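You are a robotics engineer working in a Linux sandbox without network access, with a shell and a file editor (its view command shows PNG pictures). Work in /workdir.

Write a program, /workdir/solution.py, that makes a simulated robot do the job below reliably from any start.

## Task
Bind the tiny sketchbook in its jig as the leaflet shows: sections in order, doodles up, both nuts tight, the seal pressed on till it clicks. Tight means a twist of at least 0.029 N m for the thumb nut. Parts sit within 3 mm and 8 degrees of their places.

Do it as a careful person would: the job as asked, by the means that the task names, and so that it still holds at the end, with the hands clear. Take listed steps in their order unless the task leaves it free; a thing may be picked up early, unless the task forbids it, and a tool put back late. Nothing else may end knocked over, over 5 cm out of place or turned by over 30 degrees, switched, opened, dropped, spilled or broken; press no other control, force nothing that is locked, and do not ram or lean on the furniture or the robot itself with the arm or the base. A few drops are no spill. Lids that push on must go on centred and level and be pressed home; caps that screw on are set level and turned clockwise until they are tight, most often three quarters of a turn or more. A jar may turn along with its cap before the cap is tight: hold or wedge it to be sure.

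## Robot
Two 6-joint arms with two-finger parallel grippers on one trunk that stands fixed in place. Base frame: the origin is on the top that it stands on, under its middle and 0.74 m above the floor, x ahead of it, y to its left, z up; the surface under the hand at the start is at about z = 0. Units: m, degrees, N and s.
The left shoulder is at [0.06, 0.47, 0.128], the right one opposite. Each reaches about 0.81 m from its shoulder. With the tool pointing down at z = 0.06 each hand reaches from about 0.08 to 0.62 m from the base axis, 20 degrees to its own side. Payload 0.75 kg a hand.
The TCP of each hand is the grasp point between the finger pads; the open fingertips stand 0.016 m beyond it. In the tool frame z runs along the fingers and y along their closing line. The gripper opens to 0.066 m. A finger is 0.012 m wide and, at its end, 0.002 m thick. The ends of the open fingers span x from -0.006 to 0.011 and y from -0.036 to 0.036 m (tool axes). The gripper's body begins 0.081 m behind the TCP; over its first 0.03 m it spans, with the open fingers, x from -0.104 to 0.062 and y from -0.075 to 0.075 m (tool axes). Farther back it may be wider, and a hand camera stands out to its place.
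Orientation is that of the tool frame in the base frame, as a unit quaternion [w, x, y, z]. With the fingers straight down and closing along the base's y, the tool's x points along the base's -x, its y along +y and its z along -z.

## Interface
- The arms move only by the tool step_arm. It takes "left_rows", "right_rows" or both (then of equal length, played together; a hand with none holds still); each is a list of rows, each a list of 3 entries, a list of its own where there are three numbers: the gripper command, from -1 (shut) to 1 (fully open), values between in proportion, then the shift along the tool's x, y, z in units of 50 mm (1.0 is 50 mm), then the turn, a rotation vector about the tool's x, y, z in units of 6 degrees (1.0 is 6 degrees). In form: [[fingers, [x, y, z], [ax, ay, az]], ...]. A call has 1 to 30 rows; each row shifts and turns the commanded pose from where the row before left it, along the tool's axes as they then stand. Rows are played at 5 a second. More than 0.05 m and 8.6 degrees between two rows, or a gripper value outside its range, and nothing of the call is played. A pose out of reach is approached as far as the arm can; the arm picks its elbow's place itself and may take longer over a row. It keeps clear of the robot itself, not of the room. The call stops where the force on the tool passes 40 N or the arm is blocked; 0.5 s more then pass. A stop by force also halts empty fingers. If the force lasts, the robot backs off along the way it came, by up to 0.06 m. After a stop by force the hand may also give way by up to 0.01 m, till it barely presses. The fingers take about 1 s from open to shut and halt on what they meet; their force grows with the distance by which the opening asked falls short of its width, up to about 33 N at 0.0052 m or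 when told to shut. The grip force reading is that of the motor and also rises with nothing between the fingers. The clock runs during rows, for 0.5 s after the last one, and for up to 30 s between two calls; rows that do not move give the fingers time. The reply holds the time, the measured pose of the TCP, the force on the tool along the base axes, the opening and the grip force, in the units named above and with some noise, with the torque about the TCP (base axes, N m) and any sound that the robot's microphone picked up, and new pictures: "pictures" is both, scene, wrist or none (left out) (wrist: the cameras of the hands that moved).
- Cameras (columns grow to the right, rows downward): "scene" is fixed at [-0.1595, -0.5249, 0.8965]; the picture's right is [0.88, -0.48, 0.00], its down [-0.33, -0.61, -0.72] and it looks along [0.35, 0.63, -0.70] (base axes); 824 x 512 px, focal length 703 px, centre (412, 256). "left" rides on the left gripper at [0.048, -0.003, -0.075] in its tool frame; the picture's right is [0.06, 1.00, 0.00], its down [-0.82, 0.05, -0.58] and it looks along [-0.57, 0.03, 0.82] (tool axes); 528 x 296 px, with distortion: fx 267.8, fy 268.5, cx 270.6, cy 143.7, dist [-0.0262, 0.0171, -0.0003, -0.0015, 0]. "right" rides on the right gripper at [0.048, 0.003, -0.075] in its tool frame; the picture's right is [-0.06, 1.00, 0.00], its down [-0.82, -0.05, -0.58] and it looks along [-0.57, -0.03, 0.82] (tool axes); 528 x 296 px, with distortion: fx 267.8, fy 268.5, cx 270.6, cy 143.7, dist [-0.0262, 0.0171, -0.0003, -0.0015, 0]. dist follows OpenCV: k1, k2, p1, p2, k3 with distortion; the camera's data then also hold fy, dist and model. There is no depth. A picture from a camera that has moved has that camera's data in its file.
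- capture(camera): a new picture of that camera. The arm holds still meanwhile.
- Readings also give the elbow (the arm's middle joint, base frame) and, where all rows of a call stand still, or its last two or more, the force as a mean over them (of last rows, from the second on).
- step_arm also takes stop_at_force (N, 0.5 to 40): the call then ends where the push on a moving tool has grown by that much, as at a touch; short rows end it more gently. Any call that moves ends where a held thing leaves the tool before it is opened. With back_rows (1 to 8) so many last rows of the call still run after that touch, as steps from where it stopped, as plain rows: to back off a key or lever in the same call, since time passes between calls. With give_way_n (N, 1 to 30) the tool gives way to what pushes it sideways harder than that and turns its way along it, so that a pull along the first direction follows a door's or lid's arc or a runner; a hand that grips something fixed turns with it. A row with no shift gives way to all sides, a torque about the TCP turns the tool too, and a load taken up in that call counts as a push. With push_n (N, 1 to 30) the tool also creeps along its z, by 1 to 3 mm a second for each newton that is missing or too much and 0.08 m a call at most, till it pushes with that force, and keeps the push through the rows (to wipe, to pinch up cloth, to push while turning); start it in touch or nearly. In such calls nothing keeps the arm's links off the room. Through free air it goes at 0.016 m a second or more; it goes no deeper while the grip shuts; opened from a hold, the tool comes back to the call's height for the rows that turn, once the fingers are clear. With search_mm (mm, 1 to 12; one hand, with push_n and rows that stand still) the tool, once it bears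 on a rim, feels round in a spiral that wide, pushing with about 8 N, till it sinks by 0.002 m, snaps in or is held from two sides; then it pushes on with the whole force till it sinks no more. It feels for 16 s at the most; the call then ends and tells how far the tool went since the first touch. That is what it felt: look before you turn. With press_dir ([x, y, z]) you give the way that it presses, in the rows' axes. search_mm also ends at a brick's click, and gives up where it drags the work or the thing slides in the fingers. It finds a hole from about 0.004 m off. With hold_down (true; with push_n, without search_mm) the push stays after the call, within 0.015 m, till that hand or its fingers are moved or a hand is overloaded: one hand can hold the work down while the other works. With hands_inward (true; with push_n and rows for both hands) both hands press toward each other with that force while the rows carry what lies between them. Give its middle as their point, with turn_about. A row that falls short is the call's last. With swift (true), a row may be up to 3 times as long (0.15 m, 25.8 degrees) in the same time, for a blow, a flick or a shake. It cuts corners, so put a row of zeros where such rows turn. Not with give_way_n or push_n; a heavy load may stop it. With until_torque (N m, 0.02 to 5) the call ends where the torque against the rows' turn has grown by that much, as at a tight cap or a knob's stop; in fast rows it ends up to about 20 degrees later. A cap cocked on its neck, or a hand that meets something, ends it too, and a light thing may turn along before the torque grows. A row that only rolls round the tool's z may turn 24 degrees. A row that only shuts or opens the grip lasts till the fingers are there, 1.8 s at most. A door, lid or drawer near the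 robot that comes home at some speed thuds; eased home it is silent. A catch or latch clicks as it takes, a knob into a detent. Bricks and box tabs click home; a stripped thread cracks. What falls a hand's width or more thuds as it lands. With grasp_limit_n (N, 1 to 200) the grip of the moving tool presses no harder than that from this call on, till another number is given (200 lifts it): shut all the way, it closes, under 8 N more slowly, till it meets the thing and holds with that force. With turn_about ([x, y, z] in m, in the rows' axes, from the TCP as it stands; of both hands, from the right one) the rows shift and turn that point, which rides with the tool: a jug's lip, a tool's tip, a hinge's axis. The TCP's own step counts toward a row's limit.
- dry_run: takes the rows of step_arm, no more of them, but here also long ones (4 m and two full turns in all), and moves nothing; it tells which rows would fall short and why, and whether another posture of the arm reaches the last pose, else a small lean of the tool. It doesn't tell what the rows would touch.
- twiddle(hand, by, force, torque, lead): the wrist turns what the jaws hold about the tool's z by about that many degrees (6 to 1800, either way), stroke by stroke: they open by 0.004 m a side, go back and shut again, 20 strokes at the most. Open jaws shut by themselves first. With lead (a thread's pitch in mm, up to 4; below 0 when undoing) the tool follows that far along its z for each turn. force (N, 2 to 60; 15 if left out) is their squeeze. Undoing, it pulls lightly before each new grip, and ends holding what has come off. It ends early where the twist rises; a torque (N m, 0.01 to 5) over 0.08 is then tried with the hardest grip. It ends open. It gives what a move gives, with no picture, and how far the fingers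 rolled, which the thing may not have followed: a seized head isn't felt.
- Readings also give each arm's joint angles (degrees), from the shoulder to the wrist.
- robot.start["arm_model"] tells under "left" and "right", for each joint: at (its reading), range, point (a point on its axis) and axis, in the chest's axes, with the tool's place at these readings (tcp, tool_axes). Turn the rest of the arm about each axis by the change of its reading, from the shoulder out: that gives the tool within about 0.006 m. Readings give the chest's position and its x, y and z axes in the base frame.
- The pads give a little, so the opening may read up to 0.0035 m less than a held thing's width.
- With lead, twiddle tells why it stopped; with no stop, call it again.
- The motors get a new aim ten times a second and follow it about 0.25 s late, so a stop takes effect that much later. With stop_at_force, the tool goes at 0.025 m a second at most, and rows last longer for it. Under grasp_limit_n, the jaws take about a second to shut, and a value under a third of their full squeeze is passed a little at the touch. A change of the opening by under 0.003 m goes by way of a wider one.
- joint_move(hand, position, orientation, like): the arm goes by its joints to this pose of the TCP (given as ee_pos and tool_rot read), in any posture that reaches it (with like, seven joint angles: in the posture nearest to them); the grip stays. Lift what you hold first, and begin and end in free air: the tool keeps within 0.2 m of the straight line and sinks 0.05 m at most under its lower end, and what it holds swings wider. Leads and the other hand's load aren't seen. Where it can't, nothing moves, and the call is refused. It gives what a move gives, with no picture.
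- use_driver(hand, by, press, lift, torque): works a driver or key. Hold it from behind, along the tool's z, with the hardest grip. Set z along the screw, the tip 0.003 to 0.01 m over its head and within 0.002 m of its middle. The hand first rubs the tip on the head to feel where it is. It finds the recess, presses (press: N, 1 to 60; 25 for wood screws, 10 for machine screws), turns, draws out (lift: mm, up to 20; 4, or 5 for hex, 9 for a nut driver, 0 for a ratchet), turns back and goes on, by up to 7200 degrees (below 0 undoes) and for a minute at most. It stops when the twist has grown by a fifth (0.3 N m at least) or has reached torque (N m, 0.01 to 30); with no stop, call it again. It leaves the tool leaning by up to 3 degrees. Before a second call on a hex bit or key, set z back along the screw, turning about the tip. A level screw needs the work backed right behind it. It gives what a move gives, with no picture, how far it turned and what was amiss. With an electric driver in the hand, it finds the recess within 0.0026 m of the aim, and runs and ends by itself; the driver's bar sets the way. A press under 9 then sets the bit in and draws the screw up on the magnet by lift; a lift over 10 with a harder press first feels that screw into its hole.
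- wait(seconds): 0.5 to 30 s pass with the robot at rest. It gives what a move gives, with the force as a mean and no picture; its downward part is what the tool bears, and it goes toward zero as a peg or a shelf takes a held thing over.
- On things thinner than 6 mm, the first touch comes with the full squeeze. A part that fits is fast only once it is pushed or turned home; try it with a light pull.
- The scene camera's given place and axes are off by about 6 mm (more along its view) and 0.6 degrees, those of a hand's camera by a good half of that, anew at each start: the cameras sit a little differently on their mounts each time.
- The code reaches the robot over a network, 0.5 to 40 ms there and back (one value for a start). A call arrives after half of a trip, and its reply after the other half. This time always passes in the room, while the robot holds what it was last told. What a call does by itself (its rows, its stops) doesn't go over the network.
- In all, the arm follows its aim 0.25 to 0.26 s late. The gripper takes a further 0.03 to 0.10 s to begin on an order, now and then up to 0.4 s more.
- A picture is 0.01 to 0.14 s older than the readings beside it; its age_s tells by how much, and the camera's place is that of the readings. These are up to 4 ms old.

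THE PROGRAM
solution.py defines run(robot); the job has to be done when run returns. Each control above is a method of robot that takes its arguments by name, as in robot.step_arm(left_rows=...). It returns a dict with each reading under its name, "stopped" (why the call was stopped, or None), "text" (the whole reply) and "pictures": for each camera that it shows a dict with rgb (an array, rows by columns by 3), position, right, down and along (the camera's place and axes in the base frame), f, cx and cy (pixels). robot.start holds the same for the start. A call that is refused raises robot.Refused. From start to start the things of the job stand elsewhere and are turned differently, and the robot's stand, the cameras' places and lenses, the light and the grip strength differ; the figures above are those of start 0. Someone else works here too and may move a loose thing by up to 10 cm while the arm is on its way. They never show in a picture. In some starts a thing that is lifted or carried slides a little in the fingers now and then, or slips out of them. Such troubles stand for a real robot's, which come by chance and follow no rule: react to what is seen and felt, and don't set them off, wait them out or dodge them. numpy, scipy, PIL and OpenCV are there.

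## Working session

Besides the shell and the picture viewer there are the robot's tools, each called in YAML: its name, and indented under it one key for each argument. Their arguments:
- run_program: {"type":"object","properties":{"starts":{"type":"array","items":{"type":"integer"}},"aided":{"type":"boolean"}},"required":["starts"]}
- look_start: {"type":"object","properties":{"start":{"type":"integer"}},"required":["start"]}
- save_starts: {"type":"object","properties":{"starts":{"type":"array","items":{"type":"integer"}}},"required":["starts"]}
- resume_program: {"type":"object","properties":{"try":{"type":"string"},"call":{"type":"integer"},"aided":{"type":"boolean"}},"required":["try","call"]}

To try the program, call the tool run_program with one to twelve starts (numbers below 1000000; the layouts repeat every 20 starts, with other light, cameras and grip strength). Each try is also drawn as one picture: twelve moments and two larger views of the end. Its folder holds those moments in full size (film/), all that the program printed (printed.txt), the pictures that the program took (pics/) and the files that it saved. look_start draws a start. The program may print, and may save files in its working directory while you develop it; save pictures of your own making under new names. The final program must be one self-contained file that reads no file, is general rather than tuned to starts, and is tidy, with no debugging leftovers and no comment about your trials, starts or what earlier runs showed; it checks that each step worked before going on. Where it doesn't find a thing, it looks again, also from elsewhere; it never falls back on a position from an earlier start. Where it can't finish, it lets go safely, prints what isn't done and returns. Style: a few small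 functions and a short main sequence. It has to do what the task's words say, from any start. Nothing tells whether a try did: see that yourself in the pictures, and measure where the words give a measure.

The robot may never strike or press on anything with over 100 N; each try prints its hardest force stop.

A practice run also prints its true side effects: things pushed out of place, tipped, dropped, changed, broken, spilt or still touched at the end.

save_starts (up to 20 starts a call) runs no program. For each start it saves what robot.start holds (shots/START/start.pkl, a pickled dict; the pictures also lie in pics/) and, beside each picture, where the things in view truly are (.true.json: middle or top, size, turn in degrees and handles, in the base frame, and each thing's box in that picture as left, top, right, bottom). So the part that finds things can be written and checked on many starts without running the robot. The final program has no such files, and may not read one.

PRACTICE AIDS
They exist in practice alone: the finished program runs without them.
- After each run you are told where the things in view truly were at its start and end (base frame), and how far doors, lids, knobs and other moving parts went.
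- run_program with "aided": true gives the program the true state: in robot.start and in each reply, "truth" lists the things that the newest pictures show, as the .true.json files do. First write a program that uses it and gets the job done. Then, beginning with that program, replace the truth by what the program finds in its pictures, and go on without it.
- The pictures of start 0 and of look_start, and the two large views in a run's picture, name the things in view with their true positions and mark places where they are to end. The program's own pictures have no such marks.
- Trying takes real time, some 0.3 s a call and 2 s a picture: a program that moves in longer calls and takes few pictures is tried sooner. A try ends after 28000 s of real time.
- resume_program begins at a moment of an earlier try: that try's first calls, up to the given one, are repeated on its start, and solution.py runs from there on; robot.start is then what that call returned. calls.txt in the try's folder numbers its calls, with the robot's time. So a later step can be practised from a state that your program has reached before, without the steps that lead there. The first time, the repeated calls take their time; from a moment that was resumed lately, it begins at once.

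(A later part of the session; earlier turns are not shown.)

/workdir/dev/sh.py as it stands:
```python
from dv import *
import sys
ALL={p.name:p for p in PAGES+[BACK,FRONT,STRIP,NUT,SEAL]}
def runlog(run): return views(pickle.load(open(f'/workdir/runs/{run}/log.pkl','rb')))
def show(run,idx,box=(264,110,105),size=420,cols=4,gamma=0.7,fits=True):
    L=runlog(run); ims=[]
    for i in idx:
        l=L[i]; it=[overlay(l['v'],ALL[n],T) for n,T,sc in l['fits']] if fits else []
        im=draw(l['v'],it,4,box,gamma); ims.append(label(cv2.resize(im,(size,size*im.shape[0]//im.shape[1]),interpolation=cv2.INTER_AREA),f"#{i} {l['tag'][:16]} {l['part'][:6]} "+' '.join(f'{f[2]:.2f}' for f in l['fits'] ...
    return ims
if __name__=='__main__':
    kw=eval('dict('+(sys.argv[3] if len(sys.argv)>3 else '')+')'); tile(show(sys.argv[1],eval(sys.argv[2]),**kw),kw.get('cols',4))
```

run_program:
  starts: [70,71,73,74,75,76,78,79,80,81,82,83]

```text
start 70: the program ran to its end; ended at 885 s after 516 calls; force stops 0; side effects: none; picture: runs/029_start70/film.png
truly, at the start (base frame, m): back cover middle [0.232, 0.516, 0.023], turned 104.0 degrees; page section middle [0.348, 0.397, 0.016], turned -90.0 degrees; page section middle [0.286, -0.172, 0.016], turned -97.0 degrees; page section middle [0.265, 0.476, 0.016], turned -90.0 degrees; page section middle [0.296, -0.095, 0.016], turned -97.0 degrees; page section middle [0.348, 0.319, 0.016], turned -90.0 degrees; page section middle [0.264, 0.32, 0.016], turned -90.0 degrees; page section middle [0.305, -0.017, 0.016], turned -97.0 degrees; front cover middle [0.388, -0.027, 0.018], turned -97.0 degrees; spine strip middle [0.37, -0.182, 0.017], turned -97.0 degrees; thumb nut middle [0.458,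 -0.054, 0.017], turned -97.0 degrees; thumb nut middle [0.451, -0.113, 0.017], turned -97.0 degrees; round seal middle [0.444, -0.173, 0.016], turned -97.0 degrees; binding parts board middle [0.369, -0.104, 0.008], turned -97.0 degrees; binding jig middle [0.31, 0.15, 0.02], turned -90.0 degrees; binding parts board middle [0.338, 0.397, 0.008], turned -90.0 degrees
truly, at the end (base frame, m): back cover middle [0.31, 0.15, 0.049], turned -90.0 degrees; page section middle [0.31, 0.151, 0.049], turned -89.0 degrees; front cover middle [0.293, 0.116, 0.041], turned -89.0 degrees; spine strip middle [0.37, -0.182, 0.017], turned -97.0 degrees; thumb nut middle [0.458, -0.054, 0.017], turned -97.0 degrees; thumb nut middle [0.451, -0.113, 0.017], turned -97.0 degrees; round seal middle [0.444, -0.173, 0.016], turned -97.0 degrees; binding parts board middle [0.369, -0.104, 0.008], turned -97.0 degrees; binding parts board middle [0.338, 0.397, 0.008], turned -90.0 degrees; yellow t-shirt middle [0.311, -0.429, 0.037], its own corners (two of the hem, then the upper outer ends) [[0.23, -0.384, 0.002], [0.398, -0.36, 0.012], [0.376, -0.414, 0.001], [0.276, -0.43, 0.001]], the middle of its top edge [0.398, -0.489, 0.006], 19% lying open; binding jig middle [0.31, 0.15, 0.02], turned -90.0 degrees
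back cover: the back cover has shifted in the fingers
front cover: a move of the left arm ended early (stopped in row 19 (left hand): the held thing left the tool; the commanded pose is now the measured one)
Stopped, since the front cover is not to be found. Not bound in: front cover, spine strip, thumb nut, thumb nut, seal.

start 71: the program ran to its end; ended at 1342 s after 831 calls; force stops 0; side effects: none; picture: runs/029_start71/film.png
truly, at the start (base frame, m): back cover middle [0.323, 0.235, 0.024], turned -121.0 degrees; page section middle [0.368, 0.359, 0.016], turned -85.0 degrees; page section middle [0.293, -0.239, 0.016], turned -92.0 degrees; page section middle [0.278, 0.43, 0.016], turned -85.0 degrees; page section middle [0.295, -0.161, 0.016], turned -92.0 degrees; page section middle [0.374, 0.281, 0.016], turned -85.0 degrees; page section middle [0.29, 0.274, 0.018], turned -85.0 degrees; page section middle [0.298, -0.083, 0.016], turned -92.0 degrees; front cover middle [0.382, -0.086, 0.018], turned -92.0 degrees; spine strip middle [0.377, -0.242, 0.017], turned -92.0 degrees; thumb nut middle [0.453, -0.107, 0.017], turned -92.0 degrees; thumb nut middle [0.451, -0.167, 0.017], turned -92.0 degrees; round seal middle [0.449, -0.227, 0.016], turned -92.0 degrees; binding jig middle [0.31, 0.1, 0.02], turned -90.0 degrees; binding parts board middle [0.369, -0.164, 0.008], turned -92.0 degrees; binding parts board middle [0.358, 0.358, 0.008], turned -85.0 degrees
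truly, at the end (base frame, m): back cover middle [0.31, 0.1, 0.049], turned -90.0 degrees; page section middle [0.311, 0.1, 0.039], turned -89.0 degrees; page section middle [0.311, 0.1, 0.04], turned -89.0 degrees; page section middle [0.31, 0.1, 0.042], turned -89.0 degrees; page section middle [0.311, 0.1, 0.044], turned -90.0 degrees; page section middle [0.311, 0.1, 0.045], turned -90.0 degrees; page section middle [0.311, 0.1, 0.047], turned -90.0 degrees; front cover middle [0.311, 0.1, 0.053], turned -90.0 degrees; spine strip middle [0.311, 0.116, 0.053], turned -91.0 degrees; thumb nut middle [0.326, 0.116, 0.059], turned 74.0 degrees; thumb nut middle [0.294, 0.116, 0.059], turned 69.0 degrees; round seal middle [0.311, 0.092, 0.056], turned 132.0 degrees; binding jig middle [0.31, 0.1, 0.02], turned -90.0 degrees; binding parts board middle [0.369, -0.164, 0.008], turned -92.0 degrees; yellow t-shirt middle [0.311, -0.479, 0.037], its own corners (two of the hem, then the upper outer ends) [[0.23, -0.434, 0.002], [0.398, -0.41, 0.012], [0.376, -0.464, 0.001], [0.276, -0.48, 0.001]], the middle of its top edge [0.398, -0.539, 0.006], 19% lying open; binding parts board middle [0.358, 0.358, 0.008], turned -85.0 degrees

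start 73: the program ran to its end; ended at 1548 s after 1010 calls; force stops 0; side effects: none; picture: runs/029_start73/film.png
truly, at the start (base frame, m): back cover middle [0.204, 0.151, 0.013], turned -56.0 degrees; page section middle [0.367, 0.355, 0.016], turned -88.0 degrees; page section middle [0.267, -0.214, 0.016], turned -89.0 degrees; page section middle [0.281, 0.431, 0.016], turned -88.0 degrees; page section middle [0.265, -0.136, 0.016], turned -89.0 degrees; page section middle [0.369, 0.277, 0.016], turned -88.0 degrees; page section middle [0.285, 0.275, 0.016], turned -88.0 degrees; page section middle [0.264, -0.058, 0.016], turned -89.0 degrees; front cover middle [0.348, -0.056, 0.018], turned -89.0 degrees; spine strip middle [0.351, -0.212, 0.017], turned -89.0 degrees; thumb nut middle [0.42, -0.072, 0.017], turned -89.0 degrees; thumb nut middle [0.421, -0.132, 0.017], turned -89.0 degrees; round seal middle [0.423, -0.192, 0.016], turned -89.0 degrees; binding jig middle [0.31, 0.1, 0.02], turned -90.0 degrees; binding parts board middle [0.339, -0.134, 0.008], turned -89.0 degrees; binding parts board middle [0.357, 0.355, 0.008], turned -88.0 degrees
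truly, at the end (base frame, m): back cover middle [0.31, 0.1, 0.049], turned -90.0 degrees; page section middle [0.31, 0.1, 0.039], turned -90.0 degrees; page section middle [0.31, 0.1, 0.04], turned -90.0 degrees; page section middle [0.31, 0.1, 0.042], turned -90.0 degrees; page section middle [0.31, 0.1, 0.044], turned -90.0 degrees; page section middle [0.31, 0.1, 0.045], turned -90.0 degrees; page section middle [0.31, 0.1, 0.047], turned -90.0 degrees; front cover middle [0.31, 0.1, 0.053], turned -90.0 degrees; spine strip middle [0.31, 0.116, 0.053], turned -91.0 degrees; thumb nut middle [0.326, 0.116, 0.059], turned 98.0 degrees; thumb nut middle [0.294, 0.116, 0.059], turned 87.0 degrees; round seal middle [0.31, 0.092, 0.056], turned 134.0 degrees; binding jig middle [0.31, 0.1, 0.02], turned -90.0 degrees; binding parts board middle [0.339, -0.134, 0.008], turned -89.0 degrees; yellow t-shirt middle [0.311, -0.479, 0.037], its own corners (two of the hem, then the upper outer ends) [[0.23, -0.434, 0.002], [0.398, -0.41, 0.012], [0.376, -0.464, 0.001], [0.276, -0.48, 0.001]], the middle of its top edge [0.398, -0.539, 0.006], 19% lying open; binding parts board middle [0.357, 0.355, 0.008], turned -88.0 degrees
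seal: the fingers closed on something else or on nothing

start 74: the program ran to its end; ended at 1298 s after 814 calls; force stops 0; side effects: none; picture: runs/029_start74/film.png
truly, at the start (base frame, m): back cover middle [0.308, 0.446, 0.025], turned -147.0 degrees; page section middle [0.348, 0.425, 0.021], turned -86.0 degrees; page section middle [0.275, -0.157, 0.016], turned -90.0 degrees; page section middle [0.258, 0.495, 0.016], turned -85.0 degrees; page section middle [0.276, -0.079, 0.016], turned -90.0 degrees; page section middle [0.355, 0.346, 0.016], turned -85.0 degrees; page section middle [0.272, 0.339, 0.016], turned -85.0 degrees; page section middle [0.277, -0.001, 0.016], turned -90.0 degrees; front cover middle [0.361, -0.002, 0.018], turned -90.0 degrees; spine strip middle [0.359, -0.158, 0.017], turned -90.0 degrees; thumb nut middle [0.432, -0.021, 0.017], turned -90.0 degrees; thumb nut middle [0.432, -0.081, 0.017], turned -90.0 degrees; round seal middle [0.431, -0.141, 0.016], turned -90.0 degrees; yellow t-shirt middle [0.311, -0.429, 0.037], its own corners (two of the hem, then the upper outer ends) [[0.23, -0.384, 0.002], [0.398, -0.36, 0.012], [0.376, -0.414, 0.001], [0.276, -0.43, 0.001]], the middle of its top edge [0.398, -0.489, 0.006], 19% lying open; binding parts board middle [0.339, 0.423, 0.008], turned -85.0 degrees; binding jig middle [0.31, 0.15, 0.02], turned -90.0 degrees
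truly, at the end (base frame, m): back cover middle [0.311, 0.149, 0.049], turned -90.0 degrees; page section middle [0.311, 0.15, 0.039], turned -90.0 degrees; page section middle [0.311, 0.15, 0.04], turned -90.0 degrees; page section middle [0.311, 0.15, 0.042], turned -90.0 degrees; page section middle [0.31, 0.15, 0.044], turned -90.0 degrees; front cover middle [0.311, 0.15, 0.053], turned -90.0 degrees; spine strip middle [0.311, 0.166, 0.053], turned -91.0 degrees; thumb nut middle [0.295, 0.166, 0.059], turned 89.0 degrees; thumb nut middle [0.327, 0.166, 0.059], turned 38.0 degrees; round seal middle [0.311, 0.142, 0.056], turned 123.0 degrees; binding jig middle [0.31, 0.15, 0.02], turned -90.0 degrees; yellow t-shirt middle [0.311, -0.429, 0.037], its own corners (two of the hem, then the upper outer ends) [[0.23, -0.384, 0.002], [0.398, -0.36, 0.012], [0.376, -0.414, 0.001], [0.276, -0.43, 0.001]], the middle of its top edge [0.398, -0.489, 0.006], 19% lying open; binding parts board middle [0.35, -0.08, 0.008], turned -90.0 degrees; binding parts board middle [0.339, 0.423, 0.008], turned -85.0 degrees; binding leaflet middle [0.616, 0.237, 0.133], turned -92.0 degrees
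pink section: a move of the left arm ended early (stopped in row 2 (left hand): the held thing left the tool; the commanded pose is now the measured one)
pink section: a move of the left arm ended early (stopped in row 7 (left hand): the held thing left the tool; the commanded pose is now the measured one)
seal: the fingers closed on something else or on nothing

start 75: the program ran to its end; ended at 1306 s after 816 calls; force stops 0; side effects: none; picture: runs/029_start75/film.png
truly, at the start (base frame, m): back cover middle [0.232, 0.405, 0.022], turned -16.0 degrees; page section middle [0.355, 0.424, 0.016], turned -94.0 degrees; page section middle [0.267, -0.172, 0.016], turned -86.0 degrees; page section middle [0.277, 0.508, 0.016], turned -94.0 degrees; page section middle [0.261, -0.094, 0.016], turned -86.0 degrees; page section middle [0.349, 0.346, 0.016], turned -94.0 degrees; page section middle [0.266, 0.352, 0.016], turned -93.0 degrees; page section middle [0.256, -0.016, 0.016], turned -86.0 degrees; front cover middle [0.34, -0.01, 0.018], turned -86.0 degrees; spine strip middle [0.351, -0.166, 0.017], turned -86.0 degrees; thumb nut middle [0.413, -0.023, 0.017], turned -86.0 degrees; yellow t-shirt middle [0.311, -0.429, 0.037], its own corners (two of the hem, then the upper outer ends) [[0.23, -0.384, 0.002], [0.398, -0.36, 0.012], [0.376, -0.414, 0.001], [0.276, -0.43, 0.001]], the middle of its top edge [0.398, -0.489, 0.006], 19% lying open; binding parts board middle [0.345, 0.425, 0.008], turned -94.0 degrees; binding jig middle [0.31, 0.15, 0.02], turned -90.0 degrees; binding parts board middle [0.335, -0.089, 0.008], turned -86.0 degrees
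truly, at the end (base frame, m): back cover middle [0.311, 0.149, 0.049], turned -90.0 degrees; page section middle [0.31, 0.15, 0.039], turned -89.0 degrees; page section middle [0.311, 0.15, 0.04], turned -89.0 degrees; page section middle [0.311, 0.15, 0.042], turned -89.0 degrees; page section middle [0.311, 0.15, 0.044], turned -90.0 degrees; page section middle [0.311, 0.149, 0.045], turned -90.0 degrees; page section middle [0.31, 0.15, 0.047], turned -90.0 degrees; front cover middle [0.31, 0.149, 0.053], turned -90.0 degrees; spine strip middle [0.31, 0.167, 0.053], turned -90.0 degrees; thumb nut middle [0.327, 0.166, 0.059], turned 86.0 degrees; thumb nut middle [0.295, 0.166, 0.059], turned 90.0 degrees; round seal middle [0.31, 0.141, 0.056], turned 141.0 degrees; binding jig middle [0.31, 0.15, 0.02], turned -90.0 degrees; yellow t-shirt middle [0.311, -0.429, 0.037], its own corners (two of the hem, then the upper outer ends) [[0.23, -0.384, 0.002], [0.398, -0.36, 0.012], [0.376, -0.414, 0.001], [0.276, -0.43, 0.001]], the middle of its top edge [0.398, -0.489, 0.006], 19% lying open; binding parts board middle [0.335, -0.089, 0.008], turned -86.0 degrees; binding leaflet middle [0.593, 0.097, 0.133], turned -90.0 degrees
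seal: the seal has shifted in the fingers

start 76: the program ran to its end; ended at 1116 s after 669 calls; force stops 0; side effects: none; picture: runs/029_start76/film.png
truly, at the start (base frame, m): back cover middle [0.383, 0.408, 0.025], turned -8.0 degrees; page section middle [0.347, 0.408, 0.02], turned -97.0 degrees; page section middle [0.263, -0.148, 0.016], turned -96.0 degrees; page section middle [0.271, 0.495, 0.016], turned -97.0 degrees; page section middle [0.271, -0.07, 0.016], turned -96.0 degrees; page section middle [0.337, 0.331, 0.016], turned -97.0 degrees; page section middle [0.253, 0.34, 0.016], turned -97.0 degrees; page section middle [0.279, 0.007, 0.016], turned -96.0 degrees; front cover middle [0.362, -0.001, 0.018], turned -96.0 degrees; spine strip middle [0.347, -0.156, 0.017], turned -96.0 degrees; thumb nut middle [0.432, -0.026, 0.017], turned -96.0 degrees; thumb nut middle [0.426, -0.086, 0.017], turned -96.0 degrees; round seal middle [0.42, -0.146, 0.016], turned -96.0 degrees; binding parts board middle [0.344, -0.078, 0.008], turned -96.0 degrees; binding jig middle [0.31, 0.15, 0.02], turned -90.0 degrees; binding parts board middle [0.336, 0.409, 0.008], turned -97.0 degrees
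truly, at the end (base frame, m): back cover middle [0.311, 0.149, 0.049], turned -90.0 degrees; page section middle [0.31, 0.15, 0.039], turned -90.0 degrees; page section middle [0.311, 0.15, 0.04], turned -91.0 degrees; page section middle [0.31, 0.15, 0.042], turned -91.0 degrees; page section middle [0.311, 0.15, 0.044], turned -90.0 degrees; page section middle [0.31, 0.15, 0.045], turned -90.0 degrees; front cover middle [0.31, 0.15, 0.053], turned -90.0 degrees; spine strip middle [0.311, 0.166, 0.053], turned 90.0 degrees; thumb nut middle [0.295, 0.166, 0.059], turned 48.0 degrees; thumb nut middle [0.327, 0.166, 0.059], turned 107.0 degrees; round seal middle [0.31, 0.142, 0.056], turned 126.0 degrees; binding jig middle [0.31, 0.15, 0.02], turned -90.0 degrees; yellow t-shirt middle [0.311, -0.429, 0.037], its own corners (two of the hem, then the upper outer ends) [[0.23, -0.384, 0.002], [0.398, -0.36, 0.012], [0.376, -0.414, 0.001], [0.276, -0.43, 0.001]], the middle of its top edge [0.398, -0.489, 0.006], 19% lying open; binding parts board middle [0.344, -0.078, 0.008], turned -96.0 degrees; binding leaflet middle [0.591, 0.195, 0.133], turned -89.0 degrees; binding parts board middle [0.336, 0.409, 0.008], turned -97.0 degrees

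start 78: the program ran to its end; ended at 1144 s after 704 calls; force stops 0; side effects: none; picture: runs/029_start78/film.png
truly, at the start (base frame, m): back cover middle [0.378, 0.444, 0.019], turned 164.0 degrees; page section middle [0.319, 0.482, 0.016], turned -87.0 degrees; page section middle [0.246, -0.186, 0.016], turned -80.0 degrees; page section middle [0.231, 0.555, 0.016], turned -87.0 degrees; page section middle [0.233, -0.109, 0.016], turned -80.0 degrees; page section middle [0.324, 0.404, 0.016], turned -87.0 degrees; page section middle [0.24, 0.399, 0.016], turned -87.0 degrees; page section middle [0.22, -0.032, 0.016], turned -80.0 degrees; front cover middle [0.303, -0.018, 0.018], turned -80.0 degrees; spine strip middle [0.329, -0.172, 0.017], turned -80.0 degrees; thumb nut middle [0.377, -0.024, 0.017], turned -80.0 degrees; thumb nut middle [0.387, -0.083, 0.017], turned -80.0 degrees; binding parts board middle [0.306, -0.097, 0.008], turned -80.0 degrees; binding jig middle [0.26, 0.2, 0.02], turned -90.0 degrees; binding parts board middle [0.309, 0.481, 0.008], turned -87.0 degrees; binding leaflet middle [0.569, 0.206, 0.133], turned -91.0 degrees
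truly, at the end (base frame, m): back cover middle [0.26, 0.199, 0.049], turned -90.0 degrees; page section middle [0.26, 0.2, 0.039], turned -89.0 degrees; page section middle [0.26, 0.199, 0.04], turned -90.0 degrees; page section middle [0.261, 0.199, 0.042], turned -90.0 degrees; page section middle [0.26, 0.199, 0.044], turned -90.0 degrees; page section middle [0.261, 0.2, 0.045], turned -90.0 degrees; front cover middle [0.26, 0.199, 0.053], turned -90.0 degrees; spine strip middle [0.26, 0.216, 0.053], turned -91.0 degrees; thumb nut middle [0.244, 0.216, 0.059], turned 80.0 degrees; thumb nut middle [0.276, 0.216, 0.059], turned 102.0 degrees; round seal middle [0.26, 0.191, 0.056], turned 143.0 degrees; binding jig middle [0.26, 0.2, 0.02], turned -90.0 degrees; yellow t-shirt middle [0.261, -0.379, 0.037], its own corners (two of the hem, then the upper outer ends) [[0.18, -0.334, 0.002], [0.348, -0.309, 0.012], [0.326, -0.364, 0.001], [0.226, -0.379, 0.001]], the middle of its top edge [0.348, -0.439, 0.006], 19% lying open; binding parts board middle [0.306, -0.097, 0.008], turned -80.0 degrees; binding leaflet middle [0.569, 0.206, 0.133], turned -91.0 degrees; binding parts board middle [0.309, 0.481, 0.008], turned -87.0 degrees

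start 79: the program ran to its end; ended at 1196 s after 726 calls; force stops 0; side effects: none; picture: runs/029_start79/film.png
truly, at the start (base frame, m): back cover middle [0.214, 0.231, 0.013], turned 87.0 degrees; page section middle [0.361, 0.405, 0.016], turned -93.0 degrees; page section middle [0.27, -0.159, 0.016], turned -88.0 degrees; page section middle [0.281, 0.487, 0.016], turned -93.0 degrees; page section middle [0.268, -0.081, 0.016], turned -88.0 degrees; page section middle [0.357, 0.327, 0.016], turned -93.0 degrees; page section middle [0.273, 0.331, 0.016], turned -93.0 degrees; page section middle [0.266, -0.003, 0.016], turned -88.0 degrees; front cover middle [0.35, 0.0, 0.018], turned -88.0 degrees; spine strip middle [0.354, -0.156, 0.017], turned -88.0 degrees; thumb nut middle [0.422, -0.016, 0.017], turned -88.0 degrees; thumb nut middle [0.424, -0.076, 0.017], turned -88.0 degrees; round seal middle [0.426, -0.136, 0.016], turned -88.0 degrees; yellow t-shirt middle [0.311, -0.429, 0.037], its own corners (two of the hem, then the upper outer ends) [[0.23, -0.384, 0.002], [0.398, -0.36, 0.012], [0.376, -0.414, 0.001], [0.276, -0.43, 0.001]], the middle of its top edge [0.398, -0.489, 0.006], 19% lying open; binding parts board middle [0.351, 0.405, 0.008], turned -93.0 degrees; binding jig middle [0.31, 0.15, 0.02], turned -90.0 degrees
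truly, at the end (base frame, m): back cover middle [0.31, 0.149, 0.049], turned -90.0 degrees; page section middle [0.31, 0.15, 0.039], turned -91.0 degrees; page section middle [0.31, 0.15, 0.04], turned -91.0 degrees; page section middle [0.31, 0.15, 0.042], turned -91.0 degrees; page section middle [0.31, 0.15, 0.045], turned -91.0 degrees; front cover middle [0.31, 0.15, 0.053], turned -90.0 degrees; spine strip middle [0.311, 0.166, 0.053], turned -90.0 degrees; thumb nut middle [0.326, 0.166, 0.059], turned 78.0 degrees; thumb nut middle [0.294, 0.166, 0.059], turned 71.0 degrees; round seal middle [0.31, 0.142, 0.056], turned 135.0 degrees; binding jig middle [0.31, 0.15, 0.02], turned -90.0 degrees; yellow t-shirt middle [0.311, -0.429, 0.037], its own corners (two of the hem, then the upper outer ends) [[0.23, -0.384, 0.002], [0.398, -0.36, 0.012], [0.376, -0.414, 0.001], [0.276, -0.43, 0.001]], the middle of its top edge [0.398, -0.489, 0.006], 19% lying open; binding parts board middle [0.343, -0.078, 0.008], turned -88.0 degrees; binding parts board middle [0.351, 0.405, 0.008], turned -93.0 degrees; binding leaflet middle [0.606, 0.17, 0.133], turned -91.0 degrees

start 80: the program ran to its end; ended at 1118 s after 734 calls; force stops 0; side effects: none; picture: runs/029_start80/film.png
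truly, at the start (base frame, m): back cover middle [0.174, 0.239, 0.013], turned -176.0 degrees; page section middle [0.355, 0.429, 0.016], turned -86.0 degrees; page section middle [0.247, -0.146, 0.016], turned -95.0 degrees; page section middle [0.266, 0.501, 0.016], turned -86.0 degrees; page section middle [0.253, -0.068, 0.016], turned -95.0 degrees; page section middle [0.361, 0.351, 0.016], turned -86.0 degrees; page section middle [0.277, 0.345, 0.016], turned -86.0 degrees; page section middle [0.259, 0.01, 0.016], turned -95.0 degrees; front cover middle [0.343, 0.003, 0.018], turned -95.0 degrees; spine strip middle [0.331, -0.152, 0.017], turned -95.0 degrees; thumb nut middle [0.413, -0.021, 0.017], turned -95.0 degrees; thumb nut middle [0.409, -0.08, 0.017], turned -95.0 degrees; yellow t-shirt middle [0.311, -0.379, 0.037], its own corners (two of the hem, then the upper outer ends) [[0.23, -0.334, 0.002], [0.398, -0.31, 0.012], [0.376, -0.364, 0.001], [0.276, -0.38, 0.001]], the middle of its top edge [0.398, -0.439, 0.006], 19% lying open; binding jig middle [0.31, 0.2, 0.02], turned -90.0 degrees; binding parts board middle [0.345, 0.428, 0.008], turned -86.0 degrees; binding leaflet middle [0.62, 0.204, 0.133], turned -92.0 degrees
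truly, at the end (base frame, m): back cover middle [0.311, 0.2, 0.049], turned -90.0 degrees; page section middle [0.311, 0.2, 0.039], turned -90.0 degrees; page section middle [0.31, 0.2, 0.04], turned -90.0 degrees; page section middle [0.31, 0.2, 0.042], turned -90.0 degrees; page section middle [0.31, 0.2, 0.044], turned -90.0 degrees; page section middle [0.311, 0.2, 0.045], turned -91.0 degrees; front cover middle [0.311, 0.2, 0.053], turned -91.0 degrees; spine strip middle [0.311, 0.216, 0.053], turned 89.0 degrees; thumb nut middle [0.327, 0.216, 0.059], turned 98.0 degrees; thumb nut middle [0.295, 0.216, 0.059], turned 75.0 degrees; round seal middle [0.311, 0.192, 0.056], turned 129.0 degrees; binding jig middle [0.31, 0.2, 0.02], turned -90.0 degrees; yellow t-shirt middle [0.311, -0.379, 0.037], its own corners (two of the hem, then the upper outer ends) [[0.23, -0.334, 0.002], [0.398, -0.31, 0.012], [0.376, -0.364, 0.001], [0.276, -0.38, 0.001]], the middle of its top edge [0.398, -0.439, 0.006], 19% lying open; binding parts board middle [0.327, -0.074, 0.008], turned -95.0 degrees; binding parts board middle [0.345, 0.428, 0.008], turned -86.0 degrees; binding leaflet middle [0.62, 0.204, 0.133], turned -92.0 degrees

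start 81: the program ran to its end; ended at 1147 s after 727 calls; force stops 0; side effects: none; picture: runs/029_start81/film.png
truly, at the start (base frame, m): back cover middle [0.412, 0.209, 0.013], turned -142.0 degrees; page section middle [0.372, 0.389, 0.016], turned -88.0 degrees; page section middle [0.281, -0.206, 0.016], turned -90.0 degrees; page section middle [0.286, 0.464, 0.016], turned -88.0 degrees; page section middle [0.28, -0.128, 0.016], turned -90.0 degrees; page section middle [0.374, 0.311, 0.016], turned -88.0 degrees; page section middle [0.29, 0.308, 0.016], turned -88.0 degrees; page section middle [0.28, -0.05, 0.016], turned -90.0 degrees; front cover middle [0.364, -0.049, 0.018], turned -90.0 degrees; spine strip middle [0.365, -0.205, 0.017], turned -90.0 degrees; thumb nut middle [0.436, -0.067, 0.017], turned -90.0 degrees; thumb nut middle [0.436, -0.127, 0.017], turned -90.0 degrees; binding jig middle [0.31, 0.15, 0.02], turned -90.0 degrees; binding parts board middle [0.354, -0.127, 0.008], turned -90.0 degrees; binding parts board middle [0.362, 0.388, 0.008], turned -88.0 degrees; binding leaflet middle [0.627, 0.116, 0.133], turned -90.0 degrees
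truly, at the end (base frame, m): back cover middle [0.31, 0.149, 0.049], turned -90.0 degrees; page section middle [0.311, 0.15, 0.039], turned -90.0 degrees; page section middle [0.31, 0.15, 0.04], turned -90.0 degrees; page section middle [0.31, 0.15, 0.042], turned -90.0 degrees; page section middle [0.311, 0.15, 0.044], turned -90.0 degrees; page section middle [0.311, 0.15, 0.045], turned -90.0 degrees; front cover middle [0.311, 0.15, 0.053], turned -90.0 degrees; spine strip middle [0.311, 0.166, 0.053], turned -90.0 degrees; thumb nut middle [0.326, 0.166, 0.059], turned 90.0 degrees; thumb nut middle [0.294, 0.166, 0.059], turned 95.0 degrees; round seal middle [0.311, 0.142, 0.056], turned 134.0 degrees; binding jig middle [0.31, 0.15, 0.02], turned -90.0 degrees; binding parts board middle [0.354, -0.127, 0.008], turned -90.0 degrees; yellow t-shirt middle [0.311, -0.429, 0.037], its own corners (two of the hem, then the upper outer ends) [[0.23, -0.384, 0.002], [0.398, -0.36, 0.012], [0.376, -0.414, 0.001], [0.276, -0.43, 0.001]], the middle of its top edge [0.398, -0.489, 0.006], 19% lying open; binding parts board middle [0.362, 0.388, 0.008], turned -88.0 degrees; binding leaflet middle [0.627, 0.116, 0.133], turned -90.0 degrees

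start 82: the program ran to its end; ended at 1506 s after 911 calls; force stops 0; side effects: none; picture: runs/029_start82/film.png
truly, at the start (base frame, m): back cover middle [0.203, 0.403, 0.017], turned -41.0 degrees; page section middle [0.348, 0.421, 0.016], turned -96.0 degrees; page section middle [0.286, -0.164, 0.016], turned -88.0 degrees; page section middle [0.273, 0.507, 0.016], turned -96.0 degrees; page section middle [0.283, -0.086, 0.016], turned -88.0 degrees; page section middle [0.34, 0.343, 0.016], turned -96.0 degrees; page section middle [0.256, 0.352, 0.016], turned -96.0 degrees; page section middle [0.28, -0.008, 0.016], turned -88.0 degrees; front cover middle [0.364, -0.005, 0.018], turned -88.0 degrees; spine strip middle [0.37, -0.161, 0.017], turned -88.0 degrees; thumb nut middle [0.436, -0.02, 0.017], turned -88.0 degrees; thumb nut middle [0.439, -0.08, 0.017], turned -88.0 degrees; round seal middle [0.441, -0.14, 0.016], turned -88.0 degrees; binding parts board middle [0.357, -0.083, 0.008], turned -88.0 degrees; binding jig middle [0.31, 0.15, 0.02], turned -90.0 degrees; binding parts board middle [0.338, 0.422, 0.008], turned -96.0 degrees
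truly, at the end (base frame, m): back cover middle [0.31, 0.15, 0.049], turned -90.0 degrees; page section middle [0.311, 0.151, 0.039], turned -90.0 degrees; page section middle [0.311, 0.15, 0.04], turned -90.0 degrees; page section middle [0.31, 0.15, 0.042], turned -90.0 degrees; front cover middle [0.31, 0.15, 0.053], turned -90.0 degrees; spine strip middle [0.31, 0.166, 0.053], turned -90.0 degrees; thumb nut middle [0.326, 0.166, 0.059], turned 85.0 degrees; thumb nut middle [0.294, 0.166, 0.059], turned 72.0 degrees; round seal middle [0.31, 0.142, 0.056], turned 137.0 degrees; binding jig middle [0.31, 0.15, 0.02], turned -90.0 degrees; yellow t-shirt middle [0.311, -0.429, 0.037], its own corners (two of the hem, then the upper outer ends) [[0.23, -0.384, 0.002], [0.398, -0.359, 0.012], [0.376, -0.414, 0.001], [0.276, -0.429, 0.001]], the middle of its top edge [0.398, -0.489, 0.006], 19% lying open; binding parts board middle [0.357, -0.083, 0.008], turned -88.0 degrees; binding parts board middle [0.338, 0.422, 0.008], turned -96.0 degrees; binding leaflet middle [0.623, 0.168, 0.133], turned -89.0 degrees

start 83: the program ran to its end; ended at 1170 s after 712 calls; force stops 0; side effects: none; picture: runs/029_start83/film.png
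truly, at the start (base frame, m): back cover middle [0.266, 0.486, 0.03], turned 136.0 degrees; page section middle [0.373, 0.417, 0.016], turned -80.0 degrees; page section middle [0.255, -0.168, 0.016], turned -94.0 degrees; page section middle [0.277, 0.48, 0.016], turned -80.0 degrees; page section middle [0.26, -0.09, 0.016], turned -94.0 degrees; page section middle [0.386, 0.34, 0.016], turned -80.0 degrees; page section middle [0.303, 0.326, 0.016], turned -80.0 degrees; page section middle [0.266, -0.013, 0.016], turned -94.0 degrees; front cover middle [0.349, -0.018, 0.018], turned -94.0 degrees; spine strip middle [0.339, -0.174, 0.017], turned -94.0 degrees; thumb nut middle [0.42, -0.041, 0.017], turned -94.0 degrees; thumb nut middle [0.416, -0.101, 0.017], turned -94.0 degrees; round seal middle [0.412, -0.161, 0.016], turned -94.0 degrees; yellow t-shirt middle [0.311, -0.429, 0.037], its own corners (two of the hem, then the upper outer ends) [[0.23, -0.384, 0.002], [0.398, -0.36, 0.012], [0.376, -0.414, 0.001], [0.276, -0.43, 0.001]], the middle of its top edge [0.398, -0.489, 0.006], 19% lying open; binding parts board middle [0.363, 0.415, 0.008], turned -80.0 degrees; binding parts board middle [0.334, -0.095, 0.008], turned -94.0 degrees
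truly, at the end (base frame, m): back cover middle [0.311, 0.149, 0.049], turned -90.0 degrees; page section middle [0.31, 0.15, 0.039], turned -90.0 degrees; page section middle [0.31, 0.15, 0.04], turned -90.0 degrees; page section middle [0.311, 0.15, 0.042], turned -90.0 degrees; page section middle [0.311, 0.15, 0.044], turned -90.0 degrees; page section middle [0.31, 0.15, 0.045], turned -91.0 degrees; page section middle [0.31, 0.15, 0.047], turned -91.0 degrees; front cover middle [0.31, 0.149, 0.053], turned -91.0 degrees; spine strip middle [0.31, 0.166, 0.053], turned 89.0 degrees; thumb nut middle [0.327, 0.166, 0.059], turned 62.0 degrees; thumb nut middle [0.295, 0.166, 0.059], turned 81.0 degrees; round seal middle [0.31, 0.141, 0.056], turned 110.0 degrees; binding jig middle [0.31, 0.15, 0.02], turned -90.0 degrees; binding parts board middle [0.336, -0.094, 0.008], turned -94.0 degrees; yellow t-shirt middle [0.311, -0.429, 0.037], its own corners (two of the hem, then the upper outer ends) [[0.23, -0.384, 0.002], [0.398, -0.36, 0.012], [0.376, -0.414, 0.001], [0.276, -0.43, 0.001]], the middle of its top edge [0.398, -0.489, 0.006], 19% lying open; binding parts board middle [0.363, 0.415, 0.008], turned -80.0 degrees
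```

```bash
cd /workdir/runs; grep -n "TROUBLE\|STOP\|STATE\|SOUND" 029_start70/log.txt | cut -c1-220; awk '/STATE grey/{f=1} f' 029_start70/log.txt | cut -c1-170 | head -120
```

```text
112:TROUBLE the back cover has shifted in the fingers
141:STATE back 342.4
168:STATE white 394.4
213:STATE pink 473.6
240:STATE blue 516.8
283:STATE yellow 588.3
310:STATE green 623.8
337:STATE orange 661.4
366:STATE grey 703.1
397:  STOP left stopped in row 19 (left hand): the held thing left the tool; the commanded pose is now the measured one [303.5 128.3  75.3] [0.1 0.  4.1] []
398:TROUBLE a move of the left arm ended early (stopped in row 19 (left hand): the held thing left the tool; the commanded pose is now the measured one)
STATE grey 703.1
  c382 move l to [280.  262.7 110. ] [0.  0.  0.3] err [-0.8  0.3  1.2] [ 0.1 -0.  -0.1] F [-0.5  0.1 -1.7] w 66.0
  c383 move r to [396.  -27.3  44.7] [-0.   0.1 -7.2] err [-2.3  1.1  1.8] [ 0.1 -0.  -0. ] F [-5.6 -9.1 -0.7] w 66.0
#70 look right sight/locate/fetch front cover t=712
  spot front cover [392.1 -29.2  15.6] [ 0. -0. -7.] score 0.70
  c386 fingers 64 -> 66.0 grip 0.0 z 47.0
  c387 move r to [391.8 -31.2  13.6] [ 0. -0. -7.] err [-1.1  0.8 -0.4] [-0.1  0.1  0.2] F [-5.8 -7.2 -2.3] w 66.0
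  c388 fingers 0 -> 49.0 grip 9.3 z 13.4
  held [0.  1.2 2.2] [0. 0. 0.]
  c389 move r to [391.8 -31.2  33.6] [ 0. -0. -7.] err [-0.8  0.4 -5.2] [-0.4  0.3  0.1] F [ 8.7 11.7 -1.2] w 49.0
  c390 move l to [280.  339.1 110. ] [0.  0.  0.2] err [-0.  -0.8  0.5] [-0.1 -0.3 -0.3] F [ 0.7 -0.1 -2.2] w 66.0
  c391 move r to [140.9  49.1  22.8] [ 0.  0. 45.] err [-0.6 -0.2  0.3] [-0.1  0.  -0.1] F [ -1.3 -13.7  -1.3] w 49.0
  c392 move r to [140.9  49.1  -0.5] [ 0.  0. 45.] err [0.6 0.4 1.6] [ 0.1 -0.3  0.2] F [-1.6 -9.6  0.2] w 49.0
  c394 fingers 61 -> 61.0 grip 0.0 z 1.4
  c395 move r to [142.8  51.3  26.4] [ 0.4 -0.7 45. ] err [-0.4 -0.3 -4.9] [-0.2  0.3  0.1] F [ 1.1  4.7 -2.5] w 61.0
  c396 move r to [ 280.  -240.7  110. ] [ 0.  0. 45.] err [ 0.1  0.3 -1.1] [ 0.1 -0.  -0. ] F [ 0.9  1.5 -1.9] w 61.0
  c397 move l to [139.4  51.4  33. ] [ 0.   0.  45.2] err [-0.4 -1.   0.7] [-0.1  0.1  0. ] F [-0.5 -0.5 -2.3] w 66.0
#71 look left sight/locate/fetch front cover t=742
  spot front cover [159.6   1.3  -2.2] [-0.  -0.  44.8] score 0.24
  c400 move l to [160.   50.7 200. ] [27.4 27.4 86.9] err [-0.2 -1.1  0.7] [-0.2 -0.1  0.1] F [ 4.1 -8.2  3.1] w 66.0
#72 look left scan/look_around/places/locate front cover t=748
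  c403 move r to [ 280.  -308.7  110. ] [ 0.  0. 45.] err [0.1 0.5 0.2] [ 0.1 -0.1  0.2] F [4.  2.9 1.1] w 61.0
  c404 move l to [139.1 -16.5  33.3] [ 0.  -0.  43.6] err [ 0.1 -0.5  1.1] [-0.1  0.3  0.3] F [-0.5 -4.1  0.9] w 66.0
#73 look left sight/locate/fetch front cover t=755
  spot front cover [141.4 -15.2  -0.4] [ 0.   0.  43.5] score 0.80
  c407 fingers 64 -> 66.0 grip 0.1 z 34.9
  c408 move l to [142.8 -16.7  -2.4] [ 0.   0.  43.5] err [ 0.3 -0.   2.8] [-0.1  0.1 -0.3] F [0.6 0.4 3.7] w 65.8
  c409 move l to [142.8 -16.7  -5.2] [ 0.   0.  43.5] err [ 0.3 -0.1  5.6] [-0.1  0.1 -0.4] F [-1.1 -0.4  9.5] w 65.8
  c410 fingers 0 -> 49.0 grip 8.5 z 0.5
  held [ 0.   3.9 -0.9] [0. 0. 0.]
  c411 move l to [142.8 -16.7  17.6] [ 0.   0.  43.5] err [ 1.6  0.3 -1.3] [ 0.3 -0.2  0.1] F [-0.7  5.  -1.6] w 49.0
  STOP left stopped in row 19 (left hand): the held thing left the tool; the commanded pose is now the measured one [303.5 128.3  75.3] [0.1 0.  4.1] []
TROUBLE a move of the left arm ended early (stopped in row 19 (left hand): the held thing left the tool; the commanded pose is now the measured one)
  c415 move l to [243.9 128.4 200. ] [11.8 11.8 89.4] err [-2.7  0.3  5.3] [-0.5  0.9  0.1] F [ 2.8 -4.1  2. ] w 65.3
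#74 look left scan/look_around/recover/install front cover t=777
  c419 move l to [299.5 119.7  87.7] [ -0.8  19.9 -92. ] err [0.8 1.7 0.9] [ 0.3 -0.4  0.3] F [ 4.7 -6.2  1. ] w 65.3
#75 look left sight/locate/fetch front cover t=794
  spot front cover [306.7 124.9  58.9] [-0.   0.  90.7] score 0.27
  c422 move l to [280. 200. 110.] [ -0.   -0.  -92.5] err [ 0.1  0.5 -0.4] [-0.1  0.1 -0.1] F [ 0.4 -1.4 -1.3] w 65.3
  c423 move r to [290. -90. 200.] [11.8 11.8 89.4] err [-0.1  0.3 -0.7] [-0.2 -0.1  0.2] F [-7.2 -9.8 -5.3] w 66.0
#76 look right scan/survey/places/locate front cover t=802
  c426 move r to [ 290. -230.  200.] [11.8 11.8 89.4] err [ 0.8 -2.  -1.6] [0.3 0.1 0.1] F [6.  5.1 0.6] w 66.0
#77 look right scan/survey/places/locate front cover t=806
  c429 move r to [ 280. -260.  110.] [ 0.   0.  90.1] err [ 0.  -1.1  0.4] [ 0.   0.  -0.2] F [ 1.4  2.9 -1. ] w 66.0
  c431 move l to [160.  30. 200.] [27.4 27.4 86.9] err [1.1 0.3 0.5] [-0.1 -0.1 -0.1] F [-2.   3.8 -1.2] w 65.3
#78 look left scan/survey/places/locate front cover t=820
  c434 move l to [260.  60. 200.] [11.8 11.8 89.4] err [-0.8 -1.6 -0.9] [-0.   0.2  0. ] F [ 2.1 -3.4 -1. ] w 65.3
#79 look left scan/survey/places/locate front cover t=824
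  c437 move l to [260. 200. 200.] [11.8 11.8 89.4] err [ 0.3 -0.7 -0.6] [-0.3  0.1  0.1] F [ 1.  -1.9 -0.6] w 65.3
#80 look left scan/survey/places/locate front cover t=828
  c440 move l to [260. 340. 200.] [11.8 11.8 89.4] err [1.7 1.2 1. ] [-0.1  0.1  0.1] F [-2.9  1.1  0.1] w 65.3
#81 look left scan/survey/places/locate front cover t=832
  c443 move l to [260. 480. 200.] [11.8 11.8 89.4] err [-1.2  0.7 -0.8] [ 0.1 -0.1 -0.1] F [-6.6  1.1 -4. ] w 65.3
#82 look left scan/survey/places/locate front cover t=835
  c446 move l to [287.6 118.5  82.1] [ -8.3 -16.   -4.8] err [0.4 0.2 0. ] [-0.1  0.3  0.2] F [ 0.1 -1.  -1.4] w 65.3
#83 look left sight/locate/fetch front cover t=851
  spot front cover [298.  111.8  50.8] [ -6.7 -15.3   0.9] score 0.18
  c449 move l to [280. 230. 110.] [ 0.   0.  -4.7] err [ 0.  -0.2  0.1] [ 0.2 -0.1 -0.1] F [-1.1  0.1 -0.4] w 65.3
  c450 move r to [230. -60. 200.] [11.8 11.8 89.4] err [-0.1  0.4  0.3] [-0.1  0.  -0.1] F [ -4.7 -10.   -4.5] w 66.0
#84 look right scan/survey/places/locate front cover t=858
  c453 move r to [ 230. -200.  200.] [11.8 11.8 89.4] err [-0.3 -0.3 -0.4] [-0.1  0.1 -0.1] F [ 1.3  1.4 -0.6] w 66.0
#85 look right scan/survey/places/locate front cover t=862
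  c456 move l to [160.  60. 200.] [27.4 27.4 86.9] err [ 0.4 -0.9  0.5] [-0.1 -0.3  0.2] F [-0.7  0.4 -1.2] w 65.3
#86 look left scan/survey/places/locate front cover t=870
  c459 move l to [200.  90. 200.] [11.8 11.8 89.4] err [-0.2 -0.8 -1.1] [ 0.1  0.1 -0.1] F [ 2.1 -4.6  0.2] w 65.3
#87 look left scan/survey/places/locate front cover t=873
  c462 move l to [200. 230. 200.] [11.8 11.8 89.4] err [-0.  -0.5  0.5] [-0.1  0.2 -0.1] F [-1.1  2.3 -1.1] w 65.3
#88 look left scan/survey/places/locate front cover t=877
  c465 move l to [200. 370. 200.] [11.8 11.8 89.4] err [0.6 0.4 0.9] [-0.1  0.1 -0.2] F [-0.4  1.3  1.3] w 65.3
#89 look left scan/survey/places/locate front cover t=881
  c468 move l to [200. 510. 200.] [11.8 11.8 89.4] err [ 0.2  0.2 -1.3] [ 0.  -0.2 -0.1] F [-3.  -0.7 -1.8] w 65.3
#90 look left scan/survey/places/locate front cover t=885
```

View /workdir/runs/029_start70/film.png

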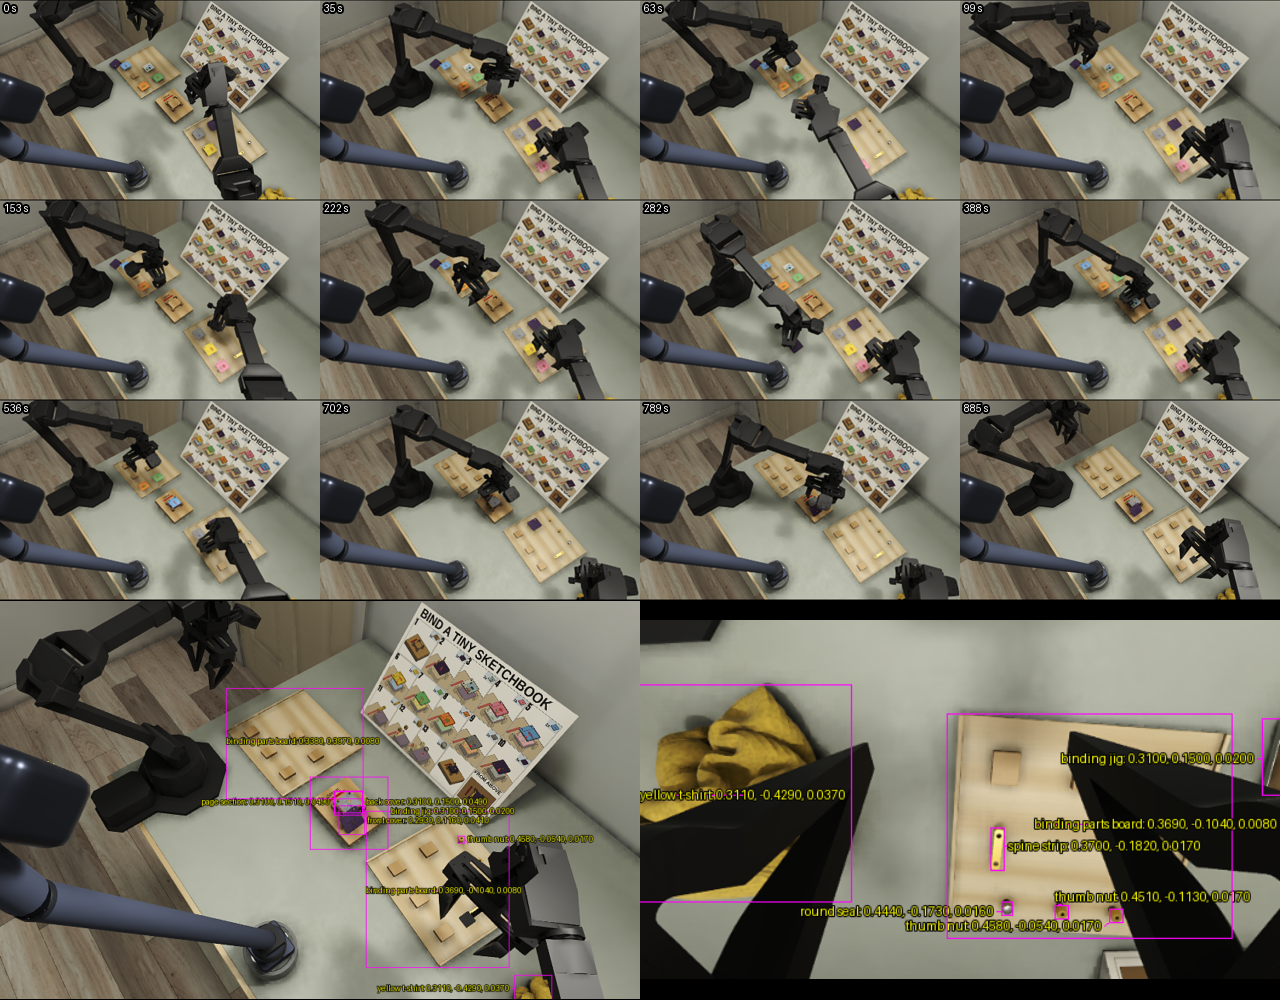

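```bash
cd /workdir/dev; python sh.py 029_start70 "[74,75,83,79,80,87]" "size=528,cols=3,box=(264,148,140),fits=False"
```

```text
(no output)
```

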